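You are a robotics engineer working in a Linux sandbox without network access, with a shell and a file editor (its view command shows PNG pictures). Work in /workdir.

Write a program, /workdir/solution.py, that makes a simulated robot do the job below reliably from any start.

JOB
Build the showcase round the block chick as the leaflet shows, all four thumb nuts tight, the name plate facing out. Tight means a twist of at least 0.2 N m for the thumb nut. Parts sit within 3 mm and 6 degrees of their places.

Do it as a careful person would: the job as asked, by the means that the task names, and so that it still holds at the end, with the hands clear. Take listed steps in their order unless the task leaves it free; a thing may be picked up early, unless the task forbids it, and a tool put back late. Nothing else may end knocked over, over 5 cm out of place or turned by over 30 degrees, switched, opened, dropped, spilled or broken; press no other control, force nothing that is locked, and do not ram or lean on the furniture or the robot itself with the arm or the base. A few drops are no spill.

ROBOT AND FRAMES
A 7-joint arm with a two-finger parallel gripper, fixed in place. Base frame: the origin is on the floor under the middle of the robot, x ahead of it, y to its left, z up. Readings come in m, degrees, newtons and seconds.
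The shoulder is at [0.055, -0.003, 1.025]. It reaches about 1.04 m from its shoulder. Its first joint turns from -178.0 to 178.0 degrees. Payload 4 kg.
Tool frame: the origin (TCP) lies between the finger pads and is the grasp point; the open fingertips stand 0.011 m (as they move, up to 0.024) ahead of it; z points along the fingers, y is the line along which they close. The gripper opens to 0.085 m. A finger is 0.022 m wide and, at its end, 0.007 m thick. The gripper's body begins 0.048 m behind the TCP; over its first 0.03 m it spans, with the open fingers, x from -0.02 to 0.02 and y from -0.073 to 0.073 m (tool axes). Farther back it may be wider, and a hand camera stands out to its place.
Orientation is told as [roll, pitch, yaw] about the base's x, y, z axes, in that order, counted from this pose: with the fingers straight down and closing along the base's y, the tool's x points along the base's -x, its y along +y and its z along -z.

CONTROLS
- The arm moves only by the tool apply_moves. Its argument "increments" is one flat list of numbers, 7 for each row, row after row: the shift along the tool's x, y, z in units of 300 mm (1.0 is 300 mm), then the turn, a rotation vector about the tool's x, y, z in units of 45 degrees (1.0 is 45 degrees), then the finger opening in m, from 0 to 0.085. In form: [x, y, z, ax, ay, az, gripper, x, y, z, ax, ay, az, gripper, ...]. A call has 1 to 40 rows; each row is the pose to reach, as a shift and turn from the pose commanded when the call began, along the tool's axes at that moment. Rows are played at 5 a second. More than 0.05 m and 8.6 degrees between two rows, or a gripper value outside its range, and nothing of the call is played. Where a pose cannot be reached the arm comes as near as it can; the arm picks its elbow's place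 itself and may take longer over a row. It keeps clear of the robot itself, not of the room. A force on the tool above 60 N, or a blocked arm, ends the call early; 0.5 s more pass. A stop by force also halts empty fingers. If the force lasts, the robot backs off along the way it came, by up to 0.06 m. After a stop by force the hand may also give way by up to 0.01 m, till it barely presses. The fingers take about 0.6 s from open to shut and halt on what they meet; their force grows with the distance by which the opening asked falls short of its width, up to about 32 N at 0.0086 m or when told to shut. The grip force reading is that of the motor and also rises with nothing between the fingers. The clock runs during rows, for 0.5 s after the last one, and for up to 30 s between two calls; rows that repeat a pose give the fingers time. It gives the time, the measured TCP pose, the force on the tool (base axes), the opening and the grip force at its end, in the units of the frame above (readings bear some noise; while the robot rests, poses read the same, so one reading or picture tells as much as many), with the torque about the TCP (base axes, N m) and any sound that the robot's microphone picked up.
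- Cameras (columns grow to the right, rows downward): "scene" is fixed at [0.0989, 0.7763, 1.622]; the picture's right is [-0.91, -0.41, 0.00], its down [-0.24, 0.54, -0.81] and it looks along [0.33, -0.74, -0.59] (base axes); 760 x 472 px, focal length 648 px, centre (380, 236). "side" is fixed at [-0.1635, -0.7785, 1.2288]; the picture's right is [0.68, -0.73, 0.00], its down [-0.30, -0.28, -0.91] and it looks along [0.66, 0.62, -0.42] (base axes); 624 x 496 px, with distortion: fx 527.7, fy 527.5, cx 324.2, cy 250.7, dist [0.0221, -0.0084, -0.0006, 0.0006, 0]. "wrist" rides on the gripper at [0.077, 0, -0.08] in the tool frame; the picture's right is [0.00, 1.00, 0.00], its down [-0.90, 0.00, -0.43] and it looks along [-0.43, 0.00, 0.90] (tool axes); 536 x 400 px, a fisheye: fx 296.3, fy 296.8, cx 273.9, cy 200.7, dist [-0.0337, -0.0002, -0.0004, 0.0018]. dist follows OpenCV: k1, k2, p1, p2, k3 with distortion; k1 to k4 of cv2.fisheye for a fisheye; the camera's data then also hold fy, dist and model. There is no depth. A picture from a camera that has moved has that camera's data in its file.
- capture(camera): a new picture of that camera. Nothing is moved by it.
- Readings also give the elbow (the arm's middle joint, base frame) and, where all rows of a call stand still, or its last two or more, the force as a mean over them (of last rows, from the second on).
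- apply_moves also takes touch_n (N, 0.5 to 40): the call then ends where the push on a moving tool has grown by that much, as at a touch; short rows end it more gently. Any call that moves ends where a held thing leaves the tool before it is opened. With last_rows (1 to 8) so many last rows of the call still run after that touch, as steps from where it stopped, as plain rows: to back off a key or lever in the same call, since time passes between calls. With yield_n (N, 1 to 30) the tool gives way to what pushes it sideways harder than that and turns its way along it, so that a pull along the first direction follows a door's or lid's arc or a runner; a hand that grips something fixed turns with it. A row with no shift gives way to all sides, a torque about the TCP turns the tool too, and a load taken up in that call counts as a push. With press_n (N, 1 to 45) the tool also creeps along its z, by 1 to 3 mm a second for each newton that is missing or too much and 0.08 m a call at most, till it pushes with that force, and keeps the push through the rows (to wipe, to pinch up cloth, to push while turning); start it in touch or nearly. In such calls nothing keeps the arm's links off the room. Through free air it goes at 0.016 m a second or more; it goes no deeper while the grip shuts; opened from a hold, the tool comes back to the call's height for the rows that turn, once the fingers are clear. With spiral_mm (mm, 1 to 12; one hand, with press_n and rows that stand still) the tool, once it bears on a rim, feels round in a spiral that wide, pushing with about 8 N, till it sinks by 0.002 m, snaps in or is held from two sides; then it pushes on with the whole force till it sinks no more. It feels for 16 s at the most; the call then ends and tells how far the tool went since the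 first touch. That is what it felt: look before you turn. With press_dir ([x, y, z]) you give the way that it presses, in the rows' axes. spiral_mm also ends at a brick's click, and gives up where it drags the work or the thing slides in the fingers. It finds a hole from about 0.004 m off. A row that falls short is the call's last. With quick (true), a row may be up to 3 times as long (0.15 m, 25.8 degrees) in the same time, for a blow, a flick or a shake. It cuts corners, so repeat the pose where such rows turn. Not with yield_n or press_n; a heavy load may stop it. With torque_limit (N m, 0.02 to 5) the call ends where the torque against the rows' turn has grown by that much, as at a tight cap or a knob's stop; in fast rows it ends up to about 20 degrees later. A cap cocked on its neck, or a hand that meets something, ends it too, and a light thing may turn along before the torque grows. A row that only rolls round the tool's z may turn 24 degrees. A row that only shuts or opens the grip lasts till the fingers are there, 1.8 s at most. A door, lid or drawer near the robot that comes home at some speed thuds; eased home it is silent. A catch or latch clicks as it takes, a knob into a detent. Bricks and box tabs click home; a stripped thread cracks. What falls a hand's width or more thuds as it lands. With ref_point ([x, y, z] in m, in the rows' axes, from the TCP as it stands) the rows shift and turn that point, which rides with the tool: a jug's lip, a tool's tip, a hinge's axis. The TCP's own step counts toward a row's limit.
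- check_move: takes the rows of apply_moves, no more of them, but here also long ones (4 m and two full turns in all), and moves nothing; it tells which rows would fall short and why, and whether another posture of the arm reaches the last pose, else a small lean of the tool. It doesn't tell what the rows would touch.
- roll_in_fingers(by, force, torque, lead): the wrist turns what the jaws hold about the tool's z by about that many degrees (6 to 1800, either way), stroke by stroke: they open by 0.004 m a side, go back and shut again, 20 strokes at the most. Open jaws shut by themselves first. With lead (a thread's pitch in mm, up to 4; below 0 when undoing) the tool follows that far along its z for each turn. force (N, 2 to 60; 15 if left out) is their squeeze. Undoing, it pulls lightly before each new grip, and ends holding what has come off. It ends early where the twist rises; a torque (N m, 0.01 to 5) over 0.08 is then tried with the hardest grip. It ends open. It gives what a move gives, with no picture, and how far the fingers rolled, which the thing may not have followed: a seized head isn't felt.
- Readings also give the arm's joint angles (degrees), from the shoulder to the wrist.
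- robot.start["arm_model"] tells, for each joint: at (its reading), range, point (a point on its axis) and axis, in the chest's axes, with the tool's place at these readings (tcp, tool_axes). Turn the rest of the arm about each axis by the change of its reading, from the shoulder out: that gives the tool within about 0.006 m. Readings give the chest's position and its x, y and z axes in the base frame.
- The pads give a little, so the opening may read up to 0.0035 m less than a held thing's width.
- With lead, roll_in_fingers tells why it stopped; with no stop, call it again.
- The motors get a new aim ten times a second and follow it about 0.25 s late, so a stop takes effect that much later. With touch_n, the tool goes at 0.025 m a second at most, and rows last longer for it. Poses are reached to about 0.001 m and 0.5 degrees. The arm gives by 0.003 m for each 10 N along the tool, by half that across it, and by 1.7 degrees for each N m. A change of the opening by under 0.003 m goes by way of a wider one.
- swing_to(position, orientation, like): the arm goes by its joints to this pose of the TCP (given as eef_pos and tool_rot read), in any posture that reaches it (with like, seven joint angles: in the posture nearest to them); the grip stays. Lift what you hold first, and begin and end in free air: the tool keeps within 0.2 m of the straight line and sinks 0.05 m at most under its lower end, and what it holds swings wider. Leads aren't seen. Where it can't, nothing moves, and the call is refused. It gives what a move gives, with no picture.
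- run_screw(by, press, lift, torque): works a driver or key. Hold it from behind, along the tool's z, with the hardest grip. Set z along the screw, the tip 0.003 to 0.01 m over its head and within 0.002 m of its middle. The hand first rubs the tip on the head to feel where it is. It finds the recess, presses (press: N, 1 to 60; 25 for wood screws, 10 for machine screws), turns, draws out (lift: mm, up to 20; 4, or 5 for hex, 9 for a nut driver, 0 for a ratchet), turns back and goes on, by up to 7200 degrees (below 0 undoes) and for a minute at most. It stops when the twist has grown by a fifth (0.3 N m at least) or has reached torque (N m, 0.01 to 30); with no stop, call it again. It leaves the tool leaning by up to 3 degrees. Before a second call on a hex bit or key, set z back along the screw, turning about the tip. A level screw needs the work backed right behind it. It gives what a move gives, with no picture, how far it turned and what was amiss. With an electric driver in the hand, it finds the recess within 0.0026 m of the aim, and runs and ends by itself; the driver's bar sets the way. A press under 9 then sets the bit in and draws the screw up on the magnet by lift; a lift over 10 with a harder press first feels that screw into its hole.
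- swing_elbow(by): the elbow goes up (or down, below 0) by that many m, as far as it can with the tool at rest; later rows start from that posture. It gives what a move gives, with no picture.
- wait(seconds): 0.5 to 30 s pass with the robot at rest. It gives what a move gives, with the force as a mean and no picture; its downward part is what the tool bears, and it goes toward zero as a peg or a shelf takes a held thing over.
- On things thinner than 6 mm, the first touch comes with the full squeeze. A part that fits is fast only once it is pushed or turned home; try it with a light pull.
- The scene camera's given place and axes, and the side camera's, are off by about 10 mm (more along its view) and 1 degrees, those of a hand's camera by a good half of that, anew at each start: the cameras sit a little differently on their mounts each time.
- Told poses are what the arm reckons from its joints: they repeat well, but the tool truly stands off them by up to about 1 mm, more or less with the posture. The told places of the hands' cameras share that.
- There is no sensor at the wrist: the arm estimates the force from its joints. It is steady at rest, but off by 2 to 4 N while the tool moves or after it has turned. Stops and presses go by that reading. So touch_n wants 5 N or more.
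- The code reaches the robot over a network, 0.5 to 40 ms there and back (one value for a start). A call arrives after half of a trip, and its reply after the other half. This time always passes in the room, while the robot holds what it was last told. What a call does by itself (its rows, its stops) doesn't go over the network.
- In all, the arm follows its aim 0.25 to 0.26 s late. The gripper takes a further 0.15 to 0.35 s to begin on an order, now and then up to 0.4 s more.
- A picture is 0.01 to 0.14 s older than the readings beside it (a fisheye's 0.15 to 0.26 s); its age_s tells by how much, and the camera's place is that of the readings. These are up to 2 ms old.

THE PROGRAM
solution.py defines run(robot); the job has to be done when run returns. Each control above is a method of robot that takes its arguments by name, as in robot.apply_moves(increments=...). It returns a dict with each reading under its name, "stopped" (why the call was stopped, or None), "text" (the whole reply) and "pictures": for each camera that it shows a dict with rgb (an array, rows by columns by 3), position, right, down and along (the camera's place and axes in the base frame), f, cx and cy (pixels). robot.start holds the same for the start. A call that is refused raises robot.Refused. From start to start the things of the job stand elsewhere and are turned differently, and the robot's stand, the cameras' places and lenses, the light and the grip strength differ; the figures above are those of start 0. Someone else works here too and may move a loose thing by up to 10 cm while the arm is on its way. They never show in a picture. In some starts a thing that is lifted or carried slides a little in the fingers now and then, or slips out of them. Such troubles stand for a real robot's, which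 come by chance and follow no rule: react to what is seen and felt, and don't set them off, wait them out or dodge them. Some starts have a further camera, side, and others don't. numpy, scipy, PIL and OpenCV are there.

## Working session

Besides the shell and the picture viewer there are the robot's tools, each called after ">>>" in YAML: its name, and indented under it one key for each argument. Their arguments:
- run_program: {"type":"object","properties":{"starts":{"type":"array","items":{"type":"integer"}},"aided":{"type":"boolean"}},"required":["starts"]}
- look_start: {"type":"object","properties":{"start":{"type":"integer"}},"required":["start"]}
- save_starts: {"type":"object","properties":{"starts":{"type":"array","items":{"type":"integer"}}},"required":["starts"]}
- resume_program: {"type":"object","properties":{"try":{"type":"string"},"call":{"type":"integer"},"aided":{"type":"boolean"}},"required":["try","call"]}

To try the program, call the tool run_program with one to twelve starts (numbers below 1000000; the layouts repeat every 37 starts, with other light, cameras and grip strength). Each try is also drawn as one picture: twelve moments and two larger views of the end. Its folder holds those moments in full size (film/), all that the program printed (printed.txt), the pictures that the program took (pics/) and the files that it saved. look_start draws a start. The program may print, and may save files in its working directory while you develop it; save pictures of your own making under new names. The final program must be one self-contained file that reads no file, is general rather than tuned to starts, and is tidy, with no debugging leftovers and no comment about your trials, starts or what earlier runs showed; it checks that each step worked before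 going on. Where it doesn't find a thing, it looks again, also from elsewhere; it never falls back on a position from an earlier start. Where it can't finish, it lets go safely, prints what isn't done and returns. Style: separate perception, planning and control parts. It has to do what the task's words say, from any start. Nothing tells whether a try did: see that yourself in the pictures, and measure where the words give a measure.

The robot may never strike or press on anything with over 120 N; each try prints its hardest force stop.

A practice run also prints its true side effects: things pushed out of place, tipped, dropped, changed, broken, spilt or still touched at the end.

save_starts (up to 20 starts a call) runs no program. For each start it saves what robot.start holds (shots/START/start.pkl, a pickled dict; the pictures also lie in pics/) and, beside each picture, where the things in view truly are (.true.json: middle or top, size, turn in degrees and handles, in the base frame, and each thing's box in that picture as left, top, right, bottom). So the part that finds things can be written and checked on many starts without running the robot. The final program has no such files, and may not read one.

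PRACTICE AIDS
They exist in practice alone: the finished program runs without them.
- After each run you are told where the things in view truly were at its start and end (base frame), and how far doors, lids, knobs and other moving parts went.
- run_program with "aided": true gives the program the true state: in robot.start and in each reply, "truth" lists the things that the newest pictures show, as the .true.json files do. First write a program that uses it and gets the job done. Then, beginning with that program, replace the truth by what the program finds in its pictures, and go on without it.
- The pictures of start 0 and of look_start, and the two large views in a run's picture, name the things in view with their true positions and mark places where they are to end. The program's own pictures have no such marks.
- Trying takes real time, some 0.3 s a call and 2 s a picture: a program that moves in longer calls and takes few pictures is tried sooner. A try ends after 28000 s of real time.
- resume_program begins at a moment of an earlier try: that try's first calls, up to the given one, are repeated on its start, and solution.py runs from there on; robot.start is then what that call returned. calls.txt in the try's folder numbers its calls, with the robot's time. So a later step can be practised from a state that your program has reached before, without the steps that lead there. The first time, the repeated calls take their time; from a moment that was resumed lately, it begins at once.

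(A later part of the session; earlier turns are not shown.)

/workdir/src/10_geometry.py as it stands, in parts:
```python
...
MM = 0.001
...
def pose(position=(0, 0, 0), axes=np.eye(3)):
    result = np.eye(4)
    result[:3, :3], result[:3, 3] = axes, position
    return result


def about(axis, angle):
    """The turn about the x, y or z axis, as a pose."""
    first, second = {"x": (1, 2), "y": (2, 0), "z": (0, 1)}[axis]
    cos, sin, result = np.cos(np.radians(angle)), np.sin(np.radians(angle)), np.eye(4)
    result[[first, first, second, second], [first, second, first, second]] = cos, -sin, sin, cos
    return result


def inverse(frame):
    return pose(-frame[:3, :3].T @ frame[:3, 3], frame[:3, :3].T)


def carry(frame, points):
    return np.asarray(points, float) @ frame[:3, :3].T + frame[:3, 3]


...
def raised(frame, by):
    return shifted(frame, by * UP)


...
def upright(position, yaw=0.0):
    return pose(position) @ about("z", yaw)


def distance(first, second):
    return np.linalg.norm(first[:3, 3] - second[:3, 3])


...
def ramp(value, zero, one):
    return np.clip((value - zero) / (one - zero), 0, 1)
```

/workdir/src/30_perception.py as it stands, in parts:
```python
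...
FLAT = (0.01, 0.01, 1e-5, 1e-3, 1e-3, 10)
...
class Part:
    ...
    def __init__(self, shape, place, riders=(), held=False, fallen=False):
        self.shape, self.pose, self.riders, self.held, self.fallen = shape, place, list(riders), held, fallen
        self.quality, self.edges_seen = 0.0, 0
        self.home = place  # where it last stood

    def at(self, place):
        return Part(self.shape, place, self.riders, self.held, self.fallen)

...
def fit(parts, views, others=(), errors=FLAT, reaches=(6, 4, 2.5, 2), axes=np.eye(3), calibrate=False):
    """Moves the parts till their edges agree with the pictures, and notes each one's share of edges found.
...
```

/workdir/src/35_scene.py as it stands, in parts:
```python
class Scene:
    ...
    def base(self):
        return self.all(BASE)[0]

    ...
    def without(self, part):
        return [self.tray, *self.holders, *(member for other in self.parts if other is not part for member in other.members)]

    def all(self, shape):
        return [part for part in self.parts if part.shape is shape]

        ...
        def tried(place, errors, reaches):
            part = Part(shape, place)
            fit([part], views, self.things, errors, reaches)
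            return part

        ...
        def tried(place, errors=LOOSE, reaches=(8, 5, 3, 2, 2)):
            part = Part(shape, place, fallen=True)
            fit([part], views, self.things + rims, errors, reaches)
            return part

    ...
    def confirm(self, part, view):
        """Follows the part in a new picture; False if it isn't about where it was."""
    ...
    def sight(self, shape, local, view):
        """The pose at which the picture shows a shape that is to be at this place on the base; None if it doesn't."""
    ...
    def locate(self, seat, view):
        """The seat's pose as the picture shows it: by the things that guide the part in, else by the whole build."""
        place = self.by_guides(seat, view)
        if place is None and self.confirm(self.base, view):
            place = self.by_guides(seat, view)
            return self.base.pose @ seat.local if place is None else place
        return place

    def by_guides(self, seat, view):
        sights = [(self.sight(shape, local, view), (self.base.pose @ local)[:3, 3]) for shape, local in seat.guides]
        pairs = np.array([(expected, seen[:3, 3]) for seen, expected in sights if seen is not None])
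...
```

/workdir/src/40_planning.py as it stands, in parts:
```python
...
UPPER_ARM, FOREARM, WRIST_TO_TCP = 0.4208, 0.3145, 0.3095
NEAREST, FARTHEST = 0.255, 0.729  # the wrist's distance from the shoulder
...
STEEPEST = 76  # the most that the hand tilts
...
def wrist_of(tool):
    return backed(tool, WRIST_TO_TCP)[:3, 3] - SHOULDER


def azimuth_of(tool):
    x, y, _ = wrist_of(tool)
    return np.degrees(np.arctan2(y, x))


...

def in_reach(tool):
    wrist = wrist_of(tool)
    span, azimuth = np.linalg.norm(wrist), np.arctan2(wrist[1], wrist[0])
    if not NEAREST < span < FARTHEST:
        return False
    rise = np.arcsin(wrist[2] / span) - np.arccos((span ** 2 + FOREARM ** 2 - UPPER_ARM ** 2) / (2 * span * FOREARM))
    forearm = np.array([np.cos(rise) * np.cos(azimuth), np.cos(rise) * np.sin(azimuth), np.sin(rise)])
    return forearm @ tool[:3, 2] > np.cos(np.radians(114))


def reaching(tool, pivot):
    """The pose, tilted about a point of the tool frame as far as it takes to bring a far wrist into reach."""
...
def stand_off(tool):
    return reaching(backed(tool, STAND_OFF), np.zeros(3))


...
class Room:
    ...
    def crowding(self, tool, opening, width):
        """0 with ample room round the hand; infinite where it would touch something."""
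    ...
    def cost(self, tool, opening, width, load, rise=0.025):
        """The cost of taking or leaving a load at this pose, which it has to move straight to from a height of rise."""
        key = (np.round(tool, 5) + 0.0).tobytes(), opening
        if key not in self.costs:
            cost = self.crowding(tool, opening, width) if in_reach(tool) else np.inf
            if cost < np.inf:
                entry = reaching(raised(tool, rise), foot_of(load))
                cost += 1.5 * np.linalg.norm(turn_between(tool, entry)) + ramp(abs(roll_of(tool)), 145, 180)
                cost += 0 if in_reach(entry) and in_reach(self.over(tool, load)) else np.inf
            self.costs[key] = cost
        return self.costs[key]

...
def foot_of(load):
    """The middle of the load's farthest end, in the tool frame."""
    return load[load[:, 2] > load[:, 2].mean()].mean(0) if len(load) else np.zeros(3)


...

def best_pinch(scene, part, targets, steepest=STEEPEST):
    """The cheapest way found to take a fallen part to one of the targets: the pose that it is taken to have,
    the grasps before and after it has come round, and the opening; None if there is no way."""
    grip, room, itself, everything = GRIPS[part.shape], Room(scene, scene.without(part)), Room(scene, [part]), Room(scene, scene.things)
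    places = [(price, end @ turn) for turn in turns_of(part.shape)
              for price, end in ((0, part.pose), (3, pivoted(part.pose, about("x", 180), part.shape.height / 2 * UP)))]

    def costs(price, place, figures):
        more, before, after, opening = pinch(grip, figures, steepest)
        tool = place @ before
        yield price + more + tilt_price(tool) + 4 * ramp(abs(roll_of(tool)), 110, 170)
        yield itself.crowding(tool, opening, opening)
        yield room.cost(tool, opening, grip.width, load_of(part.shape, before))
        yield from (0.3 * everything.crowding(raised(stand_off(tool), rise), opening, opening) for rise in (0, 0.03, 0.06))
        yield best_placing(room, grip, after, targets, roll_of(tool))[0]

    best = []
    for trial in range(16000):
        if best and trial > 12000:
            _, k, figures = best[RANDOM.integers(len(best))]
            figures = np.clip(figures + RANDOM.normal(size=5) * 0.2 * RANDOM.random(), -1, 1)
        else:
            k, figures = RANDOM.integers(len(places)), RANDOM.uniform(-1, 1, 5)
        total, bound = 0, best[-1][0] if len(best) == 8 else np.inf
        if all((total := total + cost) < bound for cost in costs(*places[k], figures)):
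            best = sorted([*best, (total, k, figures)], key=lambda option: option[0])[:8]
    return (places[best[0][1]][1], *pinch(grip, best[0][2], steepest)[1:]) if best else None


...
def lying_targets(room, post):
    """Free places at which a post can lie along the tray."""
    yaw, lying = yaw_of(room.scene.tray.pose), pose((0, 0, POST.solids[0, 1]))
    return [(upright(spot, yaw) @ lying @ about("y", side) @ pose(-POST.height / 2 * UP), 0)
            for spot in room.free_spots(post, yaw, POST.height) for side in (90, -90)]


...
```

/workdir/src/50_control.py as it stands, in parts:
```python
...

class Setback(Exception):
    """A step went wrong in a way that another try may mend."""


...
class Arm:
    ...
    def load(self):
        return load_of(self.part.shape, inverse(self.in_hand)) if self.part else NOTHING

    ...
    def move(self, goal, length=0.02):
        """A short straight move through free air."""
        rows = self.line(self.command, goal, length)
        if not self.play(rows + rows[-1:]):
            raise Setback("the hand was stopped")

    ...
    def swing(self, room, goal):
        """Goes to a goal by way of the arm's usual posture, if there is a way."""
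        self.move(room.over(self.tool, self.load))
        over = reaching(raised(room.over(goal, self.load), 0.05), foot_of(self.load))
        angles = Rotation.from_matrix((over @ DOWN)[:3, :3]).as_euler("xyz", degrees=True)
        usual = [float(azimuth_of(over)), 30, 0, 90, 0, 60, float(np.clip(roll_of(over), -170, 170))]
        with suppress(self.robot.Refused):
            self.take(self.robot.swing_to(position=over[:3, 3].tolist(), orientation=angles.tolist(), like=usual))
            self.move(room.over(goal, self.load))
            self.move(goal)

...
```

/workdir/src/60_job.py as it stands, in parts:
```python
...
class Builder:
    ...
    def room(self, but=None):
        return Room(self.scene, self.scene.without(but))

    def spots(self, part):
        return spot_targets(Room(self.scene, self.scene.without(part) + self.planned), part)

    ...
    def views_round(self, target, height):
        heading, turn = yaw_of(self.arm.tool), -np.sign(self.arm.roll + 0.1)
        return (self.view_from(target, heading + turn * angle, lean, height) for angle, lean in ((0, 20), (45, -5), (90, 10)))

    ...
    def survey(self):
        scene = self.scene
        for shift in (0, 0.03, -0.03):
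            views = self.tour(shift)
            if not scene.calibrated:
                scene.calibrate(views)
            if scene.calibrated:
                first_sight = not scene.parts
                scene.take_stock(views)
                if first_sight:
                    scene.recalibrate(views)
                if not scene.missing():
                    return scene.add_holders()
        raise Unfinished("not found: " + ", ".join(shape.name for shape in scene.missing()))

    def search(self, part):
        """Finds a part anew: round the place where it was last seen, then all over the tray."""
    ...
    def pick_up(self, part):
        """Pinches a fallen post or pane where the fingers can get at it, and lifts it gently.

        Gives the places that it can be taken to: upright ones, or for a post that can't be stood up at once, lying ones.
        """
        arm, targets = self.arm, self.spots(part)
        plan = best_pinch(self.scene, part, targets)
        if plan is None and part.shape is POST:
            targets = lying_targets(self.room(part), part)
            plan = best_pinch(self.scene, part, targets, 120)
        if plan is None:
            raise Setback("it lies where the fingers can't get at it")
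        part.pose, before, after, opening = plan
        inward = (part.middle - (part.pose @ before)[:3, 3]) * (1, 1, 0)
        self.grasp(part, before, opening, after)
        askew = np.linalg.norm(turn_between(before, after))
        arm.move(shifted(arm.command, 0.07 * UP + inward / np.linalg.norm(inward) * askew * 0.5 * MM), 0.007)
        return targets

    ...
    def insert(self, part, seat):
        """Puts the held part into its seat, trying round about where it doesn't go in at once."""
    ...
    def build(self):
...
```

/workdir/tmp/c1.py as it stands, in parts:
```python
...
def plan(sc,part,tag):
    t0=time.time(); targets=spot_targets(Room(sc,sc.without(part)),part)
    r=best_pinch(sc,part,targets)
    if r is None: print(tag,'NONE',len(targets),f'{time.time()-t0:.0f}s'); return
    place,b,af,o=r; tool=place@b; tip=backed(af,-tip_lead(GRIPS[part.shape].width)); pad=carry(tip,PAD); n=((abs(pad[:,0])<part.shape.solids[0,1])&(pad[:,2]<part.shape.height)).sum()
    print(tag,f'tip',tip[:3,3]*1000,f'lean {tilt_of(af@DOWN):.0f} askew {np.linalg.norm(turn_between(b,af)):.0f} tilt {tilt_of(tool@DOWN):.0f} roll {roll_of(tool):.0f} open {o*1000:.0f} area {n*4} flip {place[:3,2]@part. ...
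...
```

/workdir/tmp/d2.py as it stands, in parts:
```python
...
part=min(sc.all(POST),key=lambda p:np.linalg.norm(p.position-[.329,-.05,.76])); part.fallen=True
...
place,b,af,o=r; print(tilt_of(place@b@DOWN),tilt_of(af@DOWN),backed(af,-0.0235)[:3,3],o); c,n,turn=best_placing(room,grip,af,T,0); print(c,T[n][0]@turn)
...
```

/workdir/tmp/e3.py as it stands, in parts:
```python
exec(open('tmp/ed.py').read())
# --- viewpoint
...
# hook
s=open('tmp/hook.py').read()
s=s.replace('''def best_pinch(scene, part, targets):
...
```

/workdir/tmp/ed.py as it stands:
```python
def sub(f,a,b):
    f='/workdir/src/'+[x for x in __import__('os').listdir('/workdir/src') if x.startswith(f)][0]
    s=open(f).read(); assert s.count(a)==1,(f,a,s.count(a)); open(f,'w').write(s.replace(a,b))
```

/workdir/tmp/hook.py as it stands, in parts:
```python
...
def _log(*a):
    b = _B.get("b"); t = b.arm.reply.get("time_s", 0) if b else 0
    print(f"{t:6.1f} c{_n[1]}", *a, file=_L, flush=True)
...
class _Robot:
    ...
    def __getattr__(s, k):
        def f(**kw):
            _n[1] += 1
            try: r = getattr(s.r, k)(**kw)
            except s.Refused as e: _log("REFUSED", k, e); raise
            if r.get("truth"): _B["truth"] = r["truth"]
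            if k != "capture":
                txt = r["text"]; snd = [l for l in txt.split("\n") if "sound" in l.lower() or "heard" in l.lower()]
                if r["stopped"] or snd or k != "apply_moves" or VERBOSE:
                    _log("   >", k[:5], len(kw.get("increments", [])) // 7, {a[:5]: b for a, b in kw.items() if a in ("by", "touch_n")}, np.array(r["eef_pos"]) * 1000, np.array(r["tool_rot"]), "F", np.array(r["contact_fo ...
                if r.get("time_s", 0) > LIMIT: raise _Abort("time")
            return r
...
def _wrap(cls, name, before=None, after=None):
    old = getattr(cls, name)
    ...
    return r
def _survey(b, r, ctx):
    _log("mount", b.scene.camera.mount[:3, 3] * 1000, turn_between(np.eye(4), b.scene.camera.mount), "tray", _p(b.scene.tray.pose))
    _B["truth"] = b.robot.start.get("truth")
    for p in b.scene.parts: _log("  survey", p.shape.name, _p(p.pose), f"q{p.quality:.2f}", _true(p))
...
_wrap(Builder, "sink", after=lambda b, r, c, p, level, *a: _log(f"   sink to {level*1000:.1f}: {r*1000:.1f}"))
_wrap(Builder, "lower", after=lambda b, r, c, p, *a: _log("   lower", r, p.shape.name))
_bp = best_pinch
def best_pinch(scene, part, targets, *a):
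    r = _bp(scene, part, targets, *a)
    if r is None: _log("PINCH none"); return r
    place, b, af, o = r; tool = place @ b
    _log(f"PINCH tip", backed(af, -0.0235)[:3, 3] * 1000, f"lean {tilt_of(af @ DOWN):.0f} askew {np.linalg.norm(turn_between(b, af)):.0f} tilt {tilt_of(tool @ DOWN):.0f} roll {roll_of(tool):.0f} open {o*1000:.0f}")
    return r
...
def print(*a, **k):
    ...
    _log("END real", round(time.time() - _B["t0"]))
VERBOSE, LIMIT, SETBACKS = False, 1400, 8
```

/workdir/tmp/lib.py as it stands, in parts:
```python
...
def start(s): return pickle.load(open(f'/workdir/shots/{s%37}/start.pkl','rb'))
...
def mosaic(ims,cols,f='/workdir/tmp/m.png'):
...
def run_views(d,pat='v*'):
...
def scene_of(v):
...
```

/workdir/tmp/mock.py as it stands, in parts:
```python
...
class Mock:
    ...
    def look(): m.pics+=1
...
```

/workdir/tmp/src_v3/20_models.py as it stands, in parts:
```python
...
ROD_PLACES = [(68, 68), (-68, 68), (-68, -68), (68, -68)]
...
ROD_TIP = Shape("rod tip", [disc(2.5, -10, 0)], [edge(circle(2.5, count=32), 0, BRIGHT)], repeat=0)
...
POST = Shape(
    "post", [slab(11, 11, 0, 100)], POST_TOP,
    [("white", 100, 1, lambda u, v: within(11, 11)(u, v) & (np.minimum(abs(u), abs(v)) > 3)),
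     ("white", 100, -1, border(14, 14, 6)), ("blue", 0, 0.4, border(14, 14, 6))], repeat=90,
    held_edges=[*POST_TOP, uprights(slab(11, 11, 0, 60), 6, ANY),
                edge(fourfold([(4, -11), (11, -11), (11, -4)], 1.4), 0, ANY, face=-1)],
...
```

View /workdir/tmp/m.png

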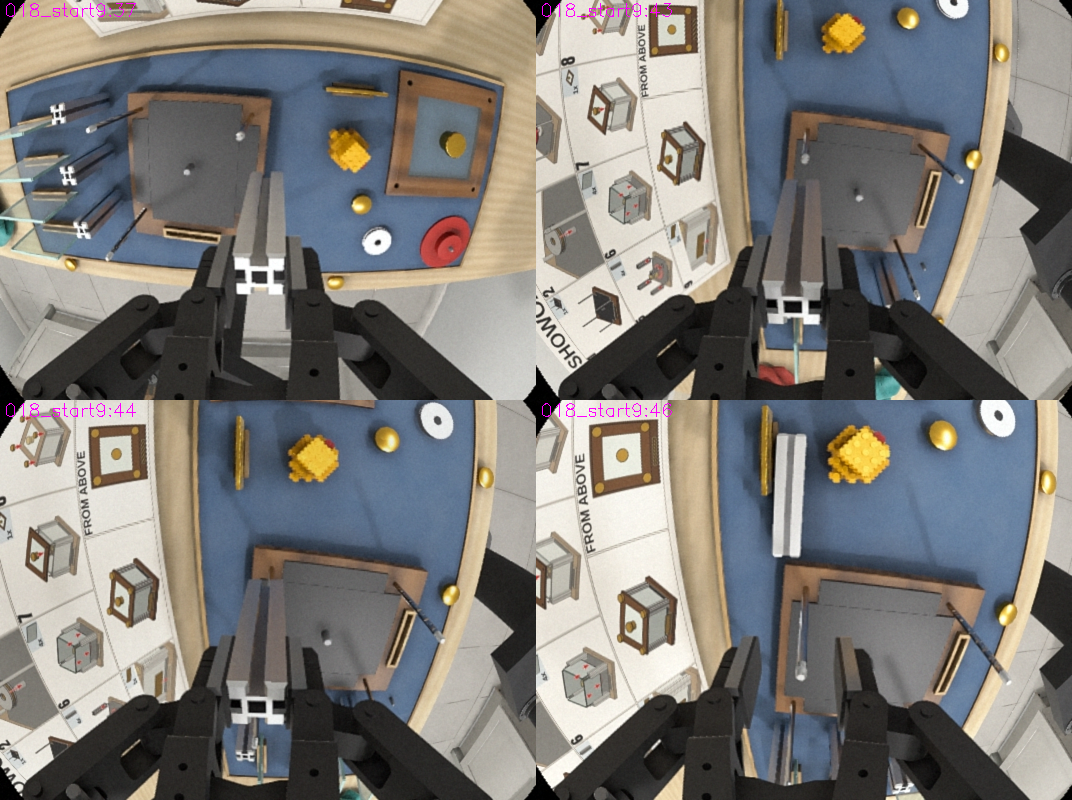

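```bash
cd /workdir; cat > tmp/d3.py <<'E'
exec(open('tmp/lib.py').read())
V=run_views('018_start9','v03[4-7]*')
for v in V:
    T=v.truth; T=T['things'] if isinstance(T,dict) else T
    print(v.name,[(np.round(np.array(t['centre'])*1000),t['yaw']) for t in T if 'base' in t['name']])
v=V[1]; sc=scene_of(v); tool=raised(v.state['tool'],-0.045); print(tool)
rods=carry(sc.base.pose,[(x*MM,y*MM,z*MM) for x,y in ROD_PLACES for z in (134,100)])
print(carry(inverse(tool),rods)*1000)
mosaic([v.rgb[:,:,::-1] for v in V],2)
E
python3 tmp/d3.py; ls runs/018_start9/film; sed -n '90,103p' runs/018_start9/calls.txt | cut -c1-200
```

```text
v034_grasp [(array([513., 370., 816.]), -44.0)]
v035_hover [(array([513., 370., 816.]), -44.0)]
v036_grasp [(array([498., 394., 816.]), -50.0)]
v037_aim [(array([498., 394., 816.]), -50.0)]
[[ 0.45 -0.01  0.89  0.53]
 [-0.01 -1.   -0.01  0.2 ]
 [ 0.89 -0.   -0.45  0.82]
 [ 0.    0.    0.    1.  ]]
[[  95.32 -183.79   49.86]
 [  64.89 -183.71   65.03]
 [  51.36 -277.99  -37.83]
 [  20.93 -277.91  -22.66]
 [   9.53 -179.9  -122.24]
 [ -20.9  -179.82 -107.07]
 [  53.49  -85.7   -34.55]
 [  23.07  -85.62  -19.38]]
00_0s.png
01_21s.png
02_62s.png
03_85s.png
04_111s.png
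05_177s.png
06_229s.png
07_269s.png
08_352s.png
09_416s.png
10_558s.png
11_666s.png
90 181.4 s apply_moves
91 184.3 s apply_moves
92 190.4 s apply_moves
93 190.4 s capture
94 194.3 s apply_moves
95 195.7 s apply_moves
96 198.1 s apply_moves
97 202.6 s apply_moves
98 203.7 s apply_moves
99 215.9 s swing_to
100 217.3 s apply_moves
101 218.4 s apply_moves
102 218.4 s capture
103 219.3 s apply_moves
```

View /workdir/tmp/m.png

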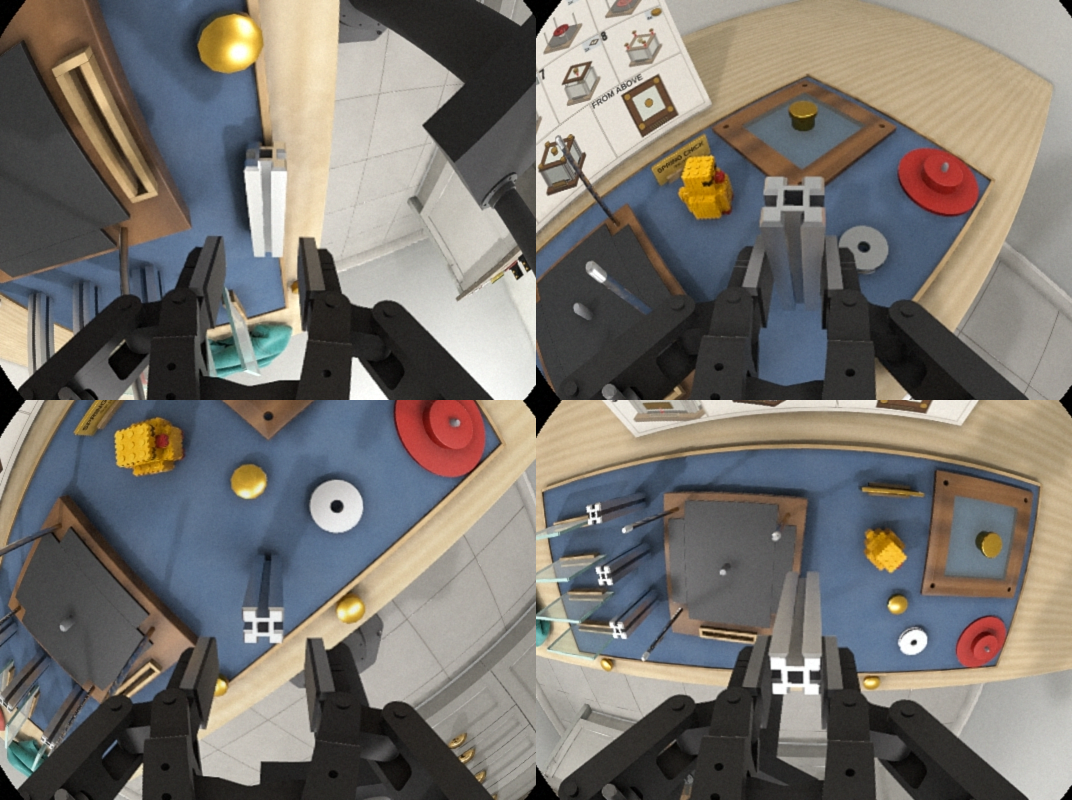

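```bash
cd /workdir; for s in 6 10 12 16 17 18 19 21; do echo == $s; grep -E "PINCH|between|PRINT|SWING|FOUND|hover|DROP|confirm (pane|post) False|lower False" runs/018_start$s/log.txt | cut -c1-150; done
```

```text
== 6
  49.8 c27    hover [649.  119.7 748.6] y-60.0 t0.0 tool tilt 0 J [ 38  64  62  70 -55  76 -99]
  76.9 c44 FOUND False base [551.5 343.1 748.6] y-43.6 t0.0 ERR[-0.4  0.8 -0.4] dy0.4
 136.9 c81 PRINT post: it has slid in the fingers; trying again
 139.8 c83    hover [415.6 480.3 748.6] y-45.0 t0.0 tool tilt 1 J [ 70  48  36  65 -27  74   9]
 152.4 c92 FOUND False post [415.6 480.7 748.6] y45.0 t0.0 ERR[-1.4  0.7 -0.4] dy-0.0
 187.8 c114 DROP post 5.9987545018285005
 238.2 c148 FOUND True post [523.1 520.7 759.1] y-64.1 t89.7 ERR[-0.8  1.1 -0.6] dy42.9 TILT90
 238.2 c148 PINCH tip [ 4.2  0.  61.3] lean 63 askew 0 tilt 27 roll -103 open 36
 285.2 c156    hover [627.7 225.8 748.6] y90.0 t0.0 tool tilt 63 J [  9  62  30  80 -85  93 -39]
 309.5 c169    lower False post
 337.1 c188 DROP pane 180
 387.3 c222 FOUND True pane [276.5 475.8 768.3] y-45.2 t97.1 ERR[-2.  -0.3  0.5] dy-0.2 TILT97
 387.3 c222 PINCH tip [-29.8   0.   84.3] lean 0 askew 60 tilt 37 roll -128 open 30
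 410.1 c223 SWING [201.2 359.4 821.5] y134.8 t142.9 [205.9 369.4 922.5] y145.2 t147.2
 411.0 c225 PRINT pane: the arm doesn't get there; trying again
 497.5 c277 FOUND True pane [276.8 475.9 768.7] y-47.8 t97.1 ERR[-1.7 -0.2  0.8] dy-2.8 TILT97
 497.5 c277 PINCH tip [52.6  0.  74.7] lean 35 askew 60 tilt 24 roll 53 open 42
 538.6 c287    hover [330.7 416.7 748.6] y-90.0 t0.0 tool tilt 34 J [ -4  31 -51 124 -11  13  62]
 548.7 c293   v109 between q0.77/47 d [-9.  -0.   0.3] ERR[-1.3 -0.3 -0.6] dy0.4 TILT180
 552.4 c297   v110 between q1.00/52 d [-1.7 -0.5 -0.1] ERR[-0.9  1.4 -0.7] dy-0.5 TILT180
 581.5 c314 DROP pane 180
 632.2 c348 FOUND True pane [319.8 520.4 767.8] y-45.8 t90.3 ERR[-1.7  0.7  0.5] dy-0.8 TILT90
 632.2 c348 PINCH tip [-4.3  0.  80.3] lean 0 askew 60 tilt 30 roll 59 open 37
 670.5 c356    hover [298.9 490.9 748.6] y-45.0 t0.0 tool tilt 1 J [ 40  49 -50  76  37  72  45]
 679.7 c362   v134 between q0.88/52 d [-1.3 -1.2 -0.1] ERR[-0.8  1.1 -1. ] dy-0.0
 752.0 c403 PRINT Not in place or not tight: bearing, turntable, chick, lid, nut, nut, nut, nut, name plate.
== 10
  59.7 c28    hover [ 394.8 -223.5  748.8] y-134.8 t0.0 tool tilt 0 J [-13  34  30 114 -26  40 -76]
  85.0 c45 FOUND False base [522.    6.3 748.8] y-88.9 t0.0 ERR[ 0.   1.1 -0.2] dy0.1
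 104.6 c55    lower False post
 158.4 c91    lower False post
 183.4 c109 DROP post 34.00735207301291
 233.2 c143 FOUND True post [608.2 154.3 771.5] y44.0 t101.6 ERR[-0.9  1.6 -0.6] dy-0.0 TILT101
 233.2 c143 PINCH tip [ 1.8  0.  52.1] lean 60 askew 0 tilt 21 roll 36 open 48
 280.3 c151    hover [364.1   1.4 748.8] y90.2 t0.0 tool tilt 60 J [-41  48   4 113 -42  76 -13]
 303.4 c164    lower False post
 330.1 c182 DROP pane 0
 338.2 c190 FOUND False pane [384.6 291.  748.8] y90.3 t0.0 ERR[-0.4  1.  -0.7] dy0.3
 377.8 c212 DROP pane 180
 430.8 c246 FOUND True pane [444.1 291.5 768.4] y-87.1 t90.4 ERR[-0.4  1.   1.1] dy2.9 TILT90
 430.8 c246 PINCH tip [-50.7   0.   80.4] lean 0 askew 60 tilt 30 roll 22 open 38
 468.6 c254    hover [558.6 167.1 748.8] y-134.8 t0.0 tool tilt 0 J [ 28  42  14  72 -10  66  31]
 478.4 c260   v87 between q0.84/61 d [1.4 0.3 0.3] ERR[ 1.   0.7 -0.4] dy0.4
 549.9 c301 PRINT Not in place or not tight: bearing, turntable, chick, lid, nut, nut, nut, nut, name plate.
== 12
  52.4 c27    hover [628.7 162.4 749.8] y-75.0 t0.0 tool tilt 0 J [ 21  50  10  72  -9  59 -85]
  78.7 c44 FOUND False base [554.7 346.1 749.8] y-43.2 t0.0 ERR[-0.2  0.8  0.8] dy-0.2
 115.8 c66 DROP post 341.2291151701233
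 161.8 c100 FOUND True post [390.2 422.7 760.1] y106.9 t90.2 ERR[-1.4  0.6 -0.1] dy-30.1 TILT90
 161.8 c100 PINCH tip [ 2.1  0.  82.3] lean 69 askew 0 tilt 21 roll 66 open 40
 211.8 c109    hover [628.7 226.1 749.8] y90.0 t0.0 tool tilt 70 J [-30  71 -45  76 -32  57 -61]
 258.9 c137    lower False post
 265.9 c143    lower False post
 273.1 c149    lower False post
 280.3 c155    lower False post
 332.7 c189 DROP pane 0
 341.2 c197 FOUND False pane [278.  478.2 749.8] y135.0 t0.0 ERR[-0.   0.2  0.3] dy0.0
 373.2 c214   v69 confirm pane False q0.13/52 d [-0.9 -0.8  0. ] ERR[10.3 -5.3  0.3] dy-0.0 TILT4
 373.2 c214 PRINT pane: it isn't where it was; trying again
 379.2 c220 FOUND False pane [308.3 524.  749.8] y134.9 t0.0 ERR[-2.7 -2.   0.3] dy-0.1 TILT4
 417.2 c242 DROP pane 0
 425.4 c250 FOUND False pane [367.5 566.8 749.8] y134.9 t0.0 ERR[1.5 2.8 0.3] dy-0.1 TILT3
 483.6 c281 PRINT Not in place or not tight: bearing, turntable, chick, lid, nut, nut, nut, nut, name plate.
== 16
  58.4 c34 FOUND False base [540.5 254.1 749.6] y-44.2 t0.0 ERR[-0.5 -1.1  0.6] dy-0.2
 120.5 c72 DROP post 139.88037605327906
 170.0 c106 FOUND True post [402.4 364.1 759.8] y-56.4 t76.8 ERR[ 0.  -0.6  0.2] dy-7.4 TILT77
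 170.0 c106 PINCH tip [-5.  0. 82.] lean 75 askew 0 tilt 2 roll -93 open 43
 219.3 c114    hover [645.8 150.3 749.6] y-90.0 t0.0 tool tilt 75 J [-42 102 -97  66  30  68  82]
 285.0 c154 DROP pane 180
 293.2 c162 FOUND False pane [240.1 365.5 749.6] y134.8 t0.0 ERR[-1.9 -3.5  0.1] dy-0.2 TILT4
 356.8 c199 DROP pane 0
 404.5 c233 FOUND True pane [327.7 454.5 762.9] y-44.8 t41.4 ERR[-0.9 -0.4  0.5] dy0.2 TILT42
 404.5 c233 PINCH tip [49.6  0.  34.5] lean 49 askew 29 tilt 41 roll 82 open 39
 449.1 c241    hover [348.8 298.9 749.6] y-90.0 t0.0 tool tilt 49 J [-44  63 -68 135  49   9  39]
 460.3 c247   v87 between q0.81/59 d [-1.3 -0.1 -0.1] ERR[-0.4 -1.8  0. ] dy-0.1
 507.4 c274 PRINT Not in place or not tight: bearing, turntable, chick, lid, nut, nut, nut, nut, name plate.
== 17
  54.9 c27    hover [ 379.2 -290.   749.5] y-135.0 t0.0 tool tilt 0 J [-47  34  -7 107   6  39 -38]
  82.1 c44 FOUND False base [467.1 -39.4 749.5] y166.0 t0.0 ERR[0.5 0.3 0.5] dy0.0
 101.9 c54    lower False post
 109.0 c60    lower False post
 116.0 c66    lower False post
 123.1 c72    lower False post
 200.3 c121 DROP post 328.8579848402617
 251.6 c155 FOUND True post [578.2 103.6 762.1] y101.0 t72.0 ERR[ 0.2 -0.8  0.6] dy-37.0 TILT72
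 251.6 c155 PINCH none
 251.6 c155 PINCH tip [ 0.2  0.  54.6] lean 90 askew 0 tilt 24 roll 41 open 36
 296.8 c163    hover [ 424.1 -240.   760.5] y-90.0 t90.0 tool tilt 0 J [-71  50 -54  98  47  58  89]
 303.9 c166 PINCH tip [-3.   0.  80.1] lean 51 askew 0 tilt 39 roll -34 open 31
 342.0 c175    hover [ 379.1 -230.   749.5] y45.0 t0.0 tool tilt 51 J [  -4   45    4   95   36   79 -147]
 365.4 c188    lower False post
 391.1 c206 DROP pane 0
 444.5 c240 FOUND True pane [384.3 241.  762.9] y90.1 t41.3 ERR[ 0.6 -0.1  0.6] dy0.1 TILT42
 444.5 c240 PINCH tip [-49.    0.   34.6] lean 50 askew 28 tilt 43 roll 57 open 36
 491.0 c248    hover [378.8 160.  749.5] y-45.0 t0.0 tool tilt 50 J [ 56  46 -26 117  59  76   8]
 502.2 c254   v82 between q0.81/57 d [ 2.5 -0.4  0.5] ERR[-1.  -0.4  0.5] dy0.2
 530.5 c271 DROP pane 180
 538.7 c279 FOUND False pane [449.8 238.6 749.5] y89.9 t0.0 ERR[ 2.8 -0.4  0. ] dy-0.1 TILT3
 621.7 c325 PRINT Not in place or not tight: bearing, turntable, chick, lid, nut, nut, nut, nut, name plate.
== 18
  53.0 c27    hover [ 513.4 -264.1  749.1] y-120.0 t0.0 tool tilt 10 J [-38  44  -3  87 -10  52 102]
  78.5 c44 FOUND False base [512.  -98.6 749.1] y-89.2 t0.0 ERR[-1.   0.2  0.1] dy-0.2
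  97.8 c54    lower False post
 146.9 c87 DROP post 339.3294418940848
 197.8 c121 FOUND True post [490.7  62.8 758.5] y174.1 t74.5 ERR[-1.2  0.1 -1.1] dy2.1 TILT75
 197.8 c121 PINCH tip [-4.5  0.  68. ] lean 74 askew 0 tilt 1 roll -97 open 48
 252.9 c130    hover [363.2   5.7 749.1] y-90.0 t0.0 tool tilt 74 J [-87 110 -96 107  38  78  74]
 319.7 c170 DROP pane 0
 369.8 c204 FOUND True pane [379.3 191.1 768.6] y-90.4 t100.8 ERR[-1.3  0.9  0.7] dy-0.4 TILT101
 369.8 c204 PINCH tip [57.2  0.  73.6] lean 23 askew 60 tilt 21 roll -107 open 45
 390.3 c206   v74 confirm pane False q0.50/105 d [ 1.2  0.1 -0. ] ERR[-1.3  0.9  0.7] dy-0.4 TILT101
 403.1 c212    hover [363.2 -39.3 749.1] y90.0 t0.0 tool tilt 23 J [  19   20   -9  122   29   53 -138]
 412.4 c218   v76 between q1.00/37 d [-15.    0.2  -0.3] ERR[-0.4  1.7 -0.8] dy0.0 TILT180
 416.4 c222   v77 between q1.00/59 d [-1.3  0.6  0.5] ERR[-0.2  0.4 -0.3] dy0.0 TILT180
 428.0 c227    lower False pane
 456.4 c245 DROP pane 180
 464.8 c253 FOUND False pane [438.  191.3 749.1] y90.0 t0.0 ERR[-4.   0.3 -0.4] dy-0.0 TILT4
 495.9 c270   v92 confirm pane False q0.54/52 d [-0.2 -1.1  0. ] ERR[-0.3  1.1 -0.2] dy0.2
 495.9 c270 PRINT pane: it isn't where it was; trying again
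 501.9 c276 FOUND False pane [504.3 191.3 749.1] y-89.9 t0.0 ERR[-0.7  1.3 -0.4] dy0.1
 558.7 c307 PRINT Not in place or not tight: bearing, turntable, chick, lid, nut, nut, nut, nut, name plate.
== 19
  57.7 c27    hover [599.9 226.  750.9] y-75.1 t0.0 tool tilt 0 J [ 46  56  49  74 -42  68 -70]
  81.9 c44 FOUND False base [500.5 354.7 750.9] y-44.3 t0.0 ERR[-0.4  0.6  1.9] dy-0.3
 101.8 c54    lower False post
 150.5 c87 DROP post 206.50625638959966
 202.1 c121 FOUND True post [429.1 469.3 761.4] y148.5 t89.9 ERR[-0.6  0.6  1.5] dy-5.5 TILT90
 202.1 c121 PINCH none
 202.1 c121 PINCH tip [-6.1  0.  55.3] lean 90 askew 0 tilt 1 roll 96 open 35
 251.1 c131    hover [444.3 212.  761.9] y-45.1 t90.0 tool tilt 17 J [ 22  35  -2 103 -19  50 124]
 258.1 c134 PINCH tip [-2.2  0.  46.5] lean 70 askew 0 tilt 20 roll 84 open 34
 303.8 c142    hover [599.7 119.9 750.9] y-90.1 t0.0 tool tilt 69 J [-21  64  -3  78 -60  83 144]
 327.2 c155    lower False post
 376.8 c188 DROP pane 180
 385.0 c196 FOUND False pane [209.7 477.2 750.9] y134.7 t0.0 ERR[-0.3  1.2  1.4] dy-0.3
 476.4 c248 DROP pane 0
 485.1 c256 FOUND False pane [338.  609.2 750.9] y134.9 t0.0 ERR[2.  2.2 1.4] dy-0.1 TILT3
 514.6 c272 PRINT Not in place or not tight: bearing, turntable, chick, lid, nut, nut, nut, nut, name plate.
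== 21
  61.9 c34 FOUND False base [455.3 309.6 749.9] y-43.7 t0.0 ERR[-0.6 -0.6  0.9] dy0.3
  75.5 c41 DROP post 264.5742517171947
 122.3 c75 FOUND True post [271.7 358.3 778. ] y-46.7 t99.6 ERR[-0.8 -1.2 -0.4] dy-13.7 TILT100
 122.3 c75 PINCH tip [-5.5  0.  61.9] lean 76 askew 0 tilt 5 roll -4 open 41
 171.0 c83    hover [289.1 316.9 749.9] y-180.0 t0.0 tool tilt 76 J [157 113  93 129 -60  43 -45]
 316.8 c169 PRINT pane: it has slid in the fingers; trying again
 319.9 c171    hover [543.8 126.1 749.9] y135.0 t0.0 tool tilt 1 J [ 34  36  30  89 -19  61 136]
 329.1 c177   v62 between q1.00/62 d [1.8 1.  0.3] ERR[-0.2 -0.4  0.7] dy0.2
 359.2 c194 DROP pane 180
 367.7 c202 FOUND False pane [254.8 520.2 749.9] y134.9 t0.0 ERR[-2.2 -3.8  0.4] dy-0.1 TILT4
 406.0 c224 DROP pane 0
 459.3 c258 FOUND True pane [306.  573.9 769.1] y-45.4 t101.6 ERR[ 0.1 -0.4  1.6] dy0.6 TILT101
 459.3 c258 PINCH tip [56.9  0.  75.6] lean 2 askew 60 tilt 18 roll 72 open 42
 496.4 c266    hover [278.4 539.6 749.9] y-45.0 t0.0 tool tilt 2 J [63 41  2 75 -4 64 76]
 506.5 c272   v95 between q0.69/64 d [ 0.9 -1.2 -0.1] ERR[ 1.2 -0.9  0.3] dy0.5 TILT179
 526.2 c283 PRINT Not in place or not tight: bearing, turntable, chick, lid, nut, nut, nut, nut, name plate.
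```

```bash
cd /workdir; cat > tmp/d4.py <<'E'
exec(open('tmp/lib.py').read())
import collections
for d in sys.argv[1:]:
    out=[]
    for v in run_views(d,'v*aim'):
        sc=scene_of(v); held=[p for p in sc.parts if p.held][0]; t=sc.base.at(sc.base.pose); fit([t],[v],sc.without(sc.base),FLAT,(8,5,3,2,2))
        w=sc.base.at(sc.base.pose@upright((0.012,0.02,0),3)); fit([w],[v],sc.without(sc.base),FLAT,(8,5,3,2,2))
        out.append(f'{held.shape.name[:4]} {t.quality:.2f}/{t.edges_seen} d{distance(t.pose,sc.base.pose)*1000:.0f} ({w.quality:.2f})')
    print(d,' | '.join(out))
E
OMP_NUM_THREADS=1 python3 tmp/d4.py 015_start8 015_start13 018_start9 018_start6 018_start17
```

```text
015_start8 bear 0.76/225 d0 (0.10) | turn 0.89/230 d1 (0.13) | chic 0.99/260 d1 (0.08) | post 0.93/323 d1 (0.13) | post 0.88/386 d1 (0.11) | post 0.92/350 d1 (0.12) | post 0.87/379 d0 (0.07) | pane 0.78/565 d1 (0.09) | pane 0.75/614 d1 (0.10) | pane 0.66/653 d1 (0.11) | pane 0.66/700 d1 (0.13) | lid 0.70/236 d1 (0.24) | nut 0.84/80 d2 (0.04) | nut 0.90/80 d1 (0.04) | nut 0.81/205 d1 (0.05) | nut 0.71/250 d1 (0.07) | nut 0.75/265 d0 (0.10) | name 0.61/159 d1 (0.18)
015_start13 bear 1.00/179 d1 (0.06) | turn 0.96/193 d1 (0.06) | chic 0.98/298 d1 (0.06) | post 0.93/353 d1 (0.12) | post 0.87/392 d2 (0.12) | post 0.84/384 d1 (0.11) | post 0.85/282 d0 (0.08) | post 0.86/288 d1 (0.03) | post 0.82/288 d0 (0.06) | post 0.83/289 d1 (0.04) | post 0.83/288 d1 (0.04) | post 0.85/288 d1 (0.09) | post 0.82/336 d0 (0.08) | post 0.86/335 d0 (0.08) | pane 0.82/560 d1 (0.08) | pane 0.76/609 d2 (0.09) | pane 0.68/666 d1 (0.08) | pane 0.71/693 d1 (0.08) | lid 0.66/201 d1 (1.00) | nut 0.90/77 d1 (0.09) | nut 0.74/200 d0 (0.08) | nut 0.89/196 d1 (0.09) | nut 0.77/216 d1 (0.08) | name 0.51/212 d1 (0.20)
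018_start9 post 0.40/173 d4 (0.09) | post 0.45/207 d9 (0.10)
018_start6 post 0.95/174 d1 (0.44) | post 0.83/222 d1 (0.13) | post 0.93/187 d1 (0.13) | post 0.77/304 d1 (0.12) | post 0.88/236 d1 (0.14) | post 0.85/235 d1 (0.11) | pane 0.76/420 d2 (0.14) | pane 0.82/447 d1 (0.11) | pane 0.79/511 d1 (0.12) | pane 0.67/554 d1 (0.12)
018_start17 post 1.00/191 d1 (0.16) | post 1.00/192 d0 (0.17) | post 0.99/191 d1 (0.16) | post 1.00/192 d1 (0.15) | post 1.00/193 d1 (0.17) | post 0.96/188 d1 (0.11) | post 0.86/306 d1 (0.14) | post 0.85/239 d1 (0.15) | post 0.84/246 d1 (0.11) | pane 0.81/417 d1 (0.12) | pane 0.87/445 d1 (0.11) | pane 0.87/497 d1 (0.12) | pane 0.86/544 d1 (0.17)
```

```bash
cd /workdir; cat > tmp/e4.py <<'E'
exec(open('tmp/ed.py').read())
sub('50','''        self.move(room.over(self.tool, self.load))
        over = reaching(raised(room.over(goal, self.load), 0.05), foot_of(self.load))
''','''        start, over = (reaching(raised(room.over(tool, self.load), SWING_HEIGHT), foot_of(self.load)) for tool in (self.tool, goal))
        self.move(start)
''')
sub('50','''class Setback(Exception):''','''SWING_HEIGHT = 0.13  # over the usual height of travel, as the hand strays in a swing


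class Setback(Exception):''')
sub('35','''        """The seat's pose as the picture shows it: by the things that guide the part in, else by the whole build."""
        place = self.by_guides(seat, view)
        if place is None and self.confirm(self.base, view):
            place = self.by_guides(seat, view)
            return self.base.pose @ seat.local if place is None else place
        return place
''','''        """The seat's pose as the picture shows it: by the things that guide the part in, else by the whole build.

        Rod tips are too small to be trusted unless the build is seen as well.
        """
        if self.confirm(self.base, view):
            place = self.by_guides(seat, view)
            return self.base.pose @ seat.local if place is None else place
        return None if any(shape is ROD_TIP for shape, _ in seat.guides) else self.by_guides(seat, view)
''')
sub('60','''        scene = self.scene
        for view in chain([self.look()], self.views_round(carry(scene.base.pose, seat.local[:3, 3]), 0.24)):
            scene.confirm(scene.base, view)
            place = scene.sight(shape, seat.local, view)
            if place is not None:
                return place
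        raise Setback("it isn't in its place")
''','''        scene, base_seen = self.scene, False
        for attempt in range(2):
            if attempt and not base_seen:
                self.search(scene.base)
            views = self.views_round(carry(scene.base.pose, seat.local[:3, 3]), 0.24)
            for view in chain([self.look()], [] if base_seen else views):
                base_seen |= scene.confirm(scene.base, view)
                place = scene.sight(shape, seat.local, view) if base_seen else None
                if place is not None:
                    return place
        raise Setback("it isn't in its place")
''')
sub('40','''def in_reach(tool):
    wrist = wrist_of(tool)
    span, azimuth = np.linalg.norm(wrist), np.arctan2(wrist[1], wrist[0])
    if not NEAREST < span < FARTHEST:
        return False
    rise = np.arcsin(wrist[2] / span) - np.arccos((span ** 2 + FOREARM ** 2 - UPPER_ARM ** 2) / (2 * span * FOREARM))
    forearm = np.array([np.cos(rise) * np.cos(azimuth), np.cos(rise) * np.sin(azimuth), np.sin(rise)])
    return forearm @ tool[:3, 2] > np.cos(np.radians(114))
''','''def pointing(tool):
    """The way that the fingers point, in axes of the forearm with the elbow up: x runs along it, z is over it."""
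    wrist = wrist_of(tool)
    span = np.linalg.norm(wrist)
    dip = np.arccos((span ** 2 + FOREARM ** 2 - UPPER_ARM ** 2) / (2 * span * FOREARM)) - np.arcsin(wrist[2] / span)
    return tool[:3, 2] @ (about("z", azimuth_of(tool)) @ about("y", np.degrees(dip)))[:3, :3]


def in_reach(tool):
    return NEAREST < np.linalg.norm(wrist_of(tool)) < FARTHEST and pointing(tool)[0] > np.cos(np.radians(114))
''')
sub('40','''                cost += 0 if in_reach(entry) and in_reach(self.over(tool, load)) else np.inf
''','''                cost += 2 * ramp(pointing(tool)[2], -0.2, 0.1)  # the wrist may flip where it is straight
                cost += 0 if all(map(in_reach, (entry, stand_off(tool), self.over(tool, load)))) else np.inf
''')
sub('40','''def best_pinch(scene, part, targets, steepest=STEEPEST):
    """The cheapest way found to take a fallen part to one of the targets: the pose that it is taken to have,
    the grasps before and after it has come round, and the opening; None if there is no way."""
''','''def best_pinch(scene, part, targets, steepest):
    """The cheapest way found to take a fallen part to one of the targets, with a lean of at most steepest; None if there is none.

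    Gives the pose that the part is taken to have, the grasps before and after it has come round, and the opening.
    """
''')
sub('40','''        yield itself.crowding(tool, opening, opening)
''','''        yield sum(6 for tried in part.pinches if distance(tool, tried) < 0.025 and tool[:3, 2] @ tried[:3, 2] > 0.95)
        yield itself.crowding(tool, opening, opening)
''')
sub('30',"        self.home = place  # where it last stood\n","        self.home, self.pinches = place, []  # where it last stood, and the tool poses that were tried on it after a fall\n")
sub('60','''        arm, targets = self.arm, self.spots(part)
        plan = best_pinch(self.scene, part, targets)
        if plan is None and part.shape is POST:
            targets = lying_targets(self.room(part), part)
            plan = best_pinch(self.scene, part, targets, 120)
        if plan is None:
            raise Setback("it lies where the fingers can't get at it")
        part.pose, before, after, opening = plan
''','''        arm, ways = self.arm, [(self.spots(part), steepest) for steepest in (60, STEEPEST)]
        if part.shape is POST:
            ways.insert(2 if part.pinches else 1, (lying_targets(self.room(part), part), 120))
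        for targets, steepest in ways:
            plan = best_pinch(self.scene, part, targets, steepest)
            if plan:
                break
        else:
            raise Setback("it lies where the fingers can't get at it")
        part.pose, before, after, opening = plan
        part.pinches.append(part.pose @ before)
''')
s=open('tmp/hook.py').read()
s=s.replace('VERBOSE, LIMIT, SETBACKS = False, 1400, 8','VERBOSE, LIMIT, SETBACKS = False, 1900, 12')
s=s.replace('''_log("   lower", r, p.shape.name))''','''_log("   lower", r, p.shape.name, "" if not r or not _B["probe"].any() else f"probe in tool {(c[:3, :3] @ np.append(_B['probe'], 0)) @ b.arm.tool[:3, :3]}"), before=lambda b, p, place, *a: place)
_B["probe"] = np.zeros(2)
class _Probes(list):
    def __iter__(s):
        for p in list.__iter__(s): _B["probe"] = np.array(p); yield p
PROBES = _Probes(PROBES)''')
s=s.replace('''    if r is None: _log("PINCH none"); return r''','''    if r is None: _log("PINCH none", *a); return r''')
s=s.replace('''def _survey(b''','''_wrap(Builder, "tighten", after=lambda b, r, c: _log("   tight", r))
def _survey(b''')
s=s.replace('''"J", np.round(r["joint angles"]).astype(int)[2:]''','''"J", np.round(r["joint angles"]).astype(int)[2:], f"e{r['elbow'][2]:.2f}"''')
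open('tmp/hook.py','w').write(s)
E
python3 tmp/e4.py; sed -i 's/best_pinch(sc,part,targets)/best_pinch(sc,part,targets,60)/' tmp/c1.py tmp/d2.py; OMP_NUM_THREADS=1 python3 tmp/c1.py 0,a,5,8; cat tmp/mock.py | head -50; python3 -c "
import pickle;print(pickle.load(open('shots/0/start.pkl','rb')).keys())"
```

```text
0 tip [-48.28   0.    35.04] lean 53 askew 16 tilt 52 roll 23 open 27 area 368 flip False 42s
a tip [-48.55   0.    81.89] lean 18 askew 60 tilt 30 roll -107 open 31 area 296 flip False 7s
5 tip [ 1.76  0.   40.38] lean 28 askew 0 tilt 1 roll -5 open 47 area 432 flip False 26s
8 NONE 6 3s
exec(open('tmp/t10.py').read().split("if __name__")[0])
class Mock:
    class Refused(Exception): pass
    def __init__(s,n):
        s.start=start(n); s.T=pose(s.start['eef_pos'],Rotation.from_euler('xyz',s.start['tool_rot'],degrees=True).as_matrix())@DOWN
        s.o=0.085; s.t=0; s.roll=roll_of(s.T); s.W={}; s.calls=0; s.pics=0; s.worst=0; s.span=0; s.nut=False
    def reply(s,stop=None):
        return dict(eef_pos=s.T[:3,3].round(4),tool_rot=Rotation.from_matrix((s.T@DOWN)[:3,:3]).as_euler('xyz',degrees=True).round(1),opening=s.o,stopped=stop,**{'joint angles':[0]*6+[s.roll*0.7]})
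    def warn(s,k,v): s.W.setdefault(k,v)
    def apply_moves(s,increments,**kw):
        R=np.array(increments).reshape(-1,7); assert 1<=len(R)<=40; T0=s.T; s.calls+=1; s.t+=0.5; sc=s.b.scene; arm=s.b.arm
        tgt=getattr(s.b,'tgt',None); room=Room(sc,[t for t in sc.without(tgt) if not (tgt and tgt.shape is t.shape and distance(t.pose,tgt.pose)<0.012)])
        for r in R:
            T=T0@pose(r[:3]*0.3,Rotation.from_rotvec(r[3:6]*45,degrees=True).as_matrix()); d=distance(T,s.T); tv=turn_between(s.T,T); a=np.linalg.norm(tv)
            assert d<0.05 and (a<8.6 or (d<1e-9 and abs(tv[2])<24 and np.hypot(*tv[:2])<1e-6)),(d,tv); assert 0<=r[6]<=0.085
            s.t+=max(0.2,a/60,d/0.025 if 'touch_n' in kw else 0); s.roll+=wrap(roll_of(T)-s.roll); s.T=T; s.worst=max(s.worst,abs(s.roll)); sp=np.linalg.norm(wrist_of(T)); s.span=max(s.span,sp)
            if not in_reach(T) and not 0.728<sp<0.7325: s.warn('reach '+(tgt.shape.name if tgt else ''),round(sp,3))
            w=GRIPS[tgt.shape].width if tgt else 0; o=max(r[6],w); s.t+=0.5*(abs(o-s.o)>1e-3 and d+a==0); s.o=o
            if sc.calibrated and tgt and d>0 and room.crowding(T,round(o,4),round(o,4))==np.inf: s.warn('hit '+tgt.shape.name,(s.calls,(carry(inverse(sc.tray.pose),T[:3,3])*1000).round().tolist()))
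        return s.reply()
    def roll_in_fingers(s,**kw): s.t+=28; s.o=0.039; s.T=raised(s.T,-0.0008); return s.reply('the twist')
def go(n):
    m=Mock(n); b=Builder(m); m.b=b; true=truescene(n)
    def look(): m.pics+=1
    b.look=look; sc=b.scene
    def cal(v): sc.tray=true.tray; sc.calibrated=True
    sc.calibrate=cal; sc.recalibrate=lambda v:0
    def stock(v):
        sc.parts=true.parts
        for k in range(2):
            p=Part(NUT,sc.tray.pose@pose([0.2,-0.08-0.04*k,0])); p.pose=upright(Room(sc,sc.things).free_spots(p)[0],yaw_of(sc.tray.pose)); sc.parts.append(p)
    sc.take_stock=stock; sc.confirm=lambda p,v:True; globals()['see_in_hand']=lambda p,v,t:p.pose; sc.sight=lambda sh,l,v:sc.base.pose@l; sc.find_again=lambda p,v:True
    g=b.grasp
    def grasp(p,*a): b.tgt=p; g(p,*a)
    b.grasp=grasp; globals()['lettering']=lambda *a:1
    t0=time.process_time(); b.build(); b.withdraw()
    print(n,'t',round(m.t),'calls',m.calls,'pics',m.pics,'roll',round(m.worst),'span',round(m.span,4),m.W,flush=True)
for n in [int(a) for a in sys.argv[1:]]: go(n)
dict_keys(['stopped', 'text', 'time_s', 'eef_pos', 'tool_rot', 'contact_force', 'wrist_torque', 'opening', 'grasp_force', 'joint angles', 'elbow', 'chest position', 'chest axes', 'pictures', 'arm_model'])
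```

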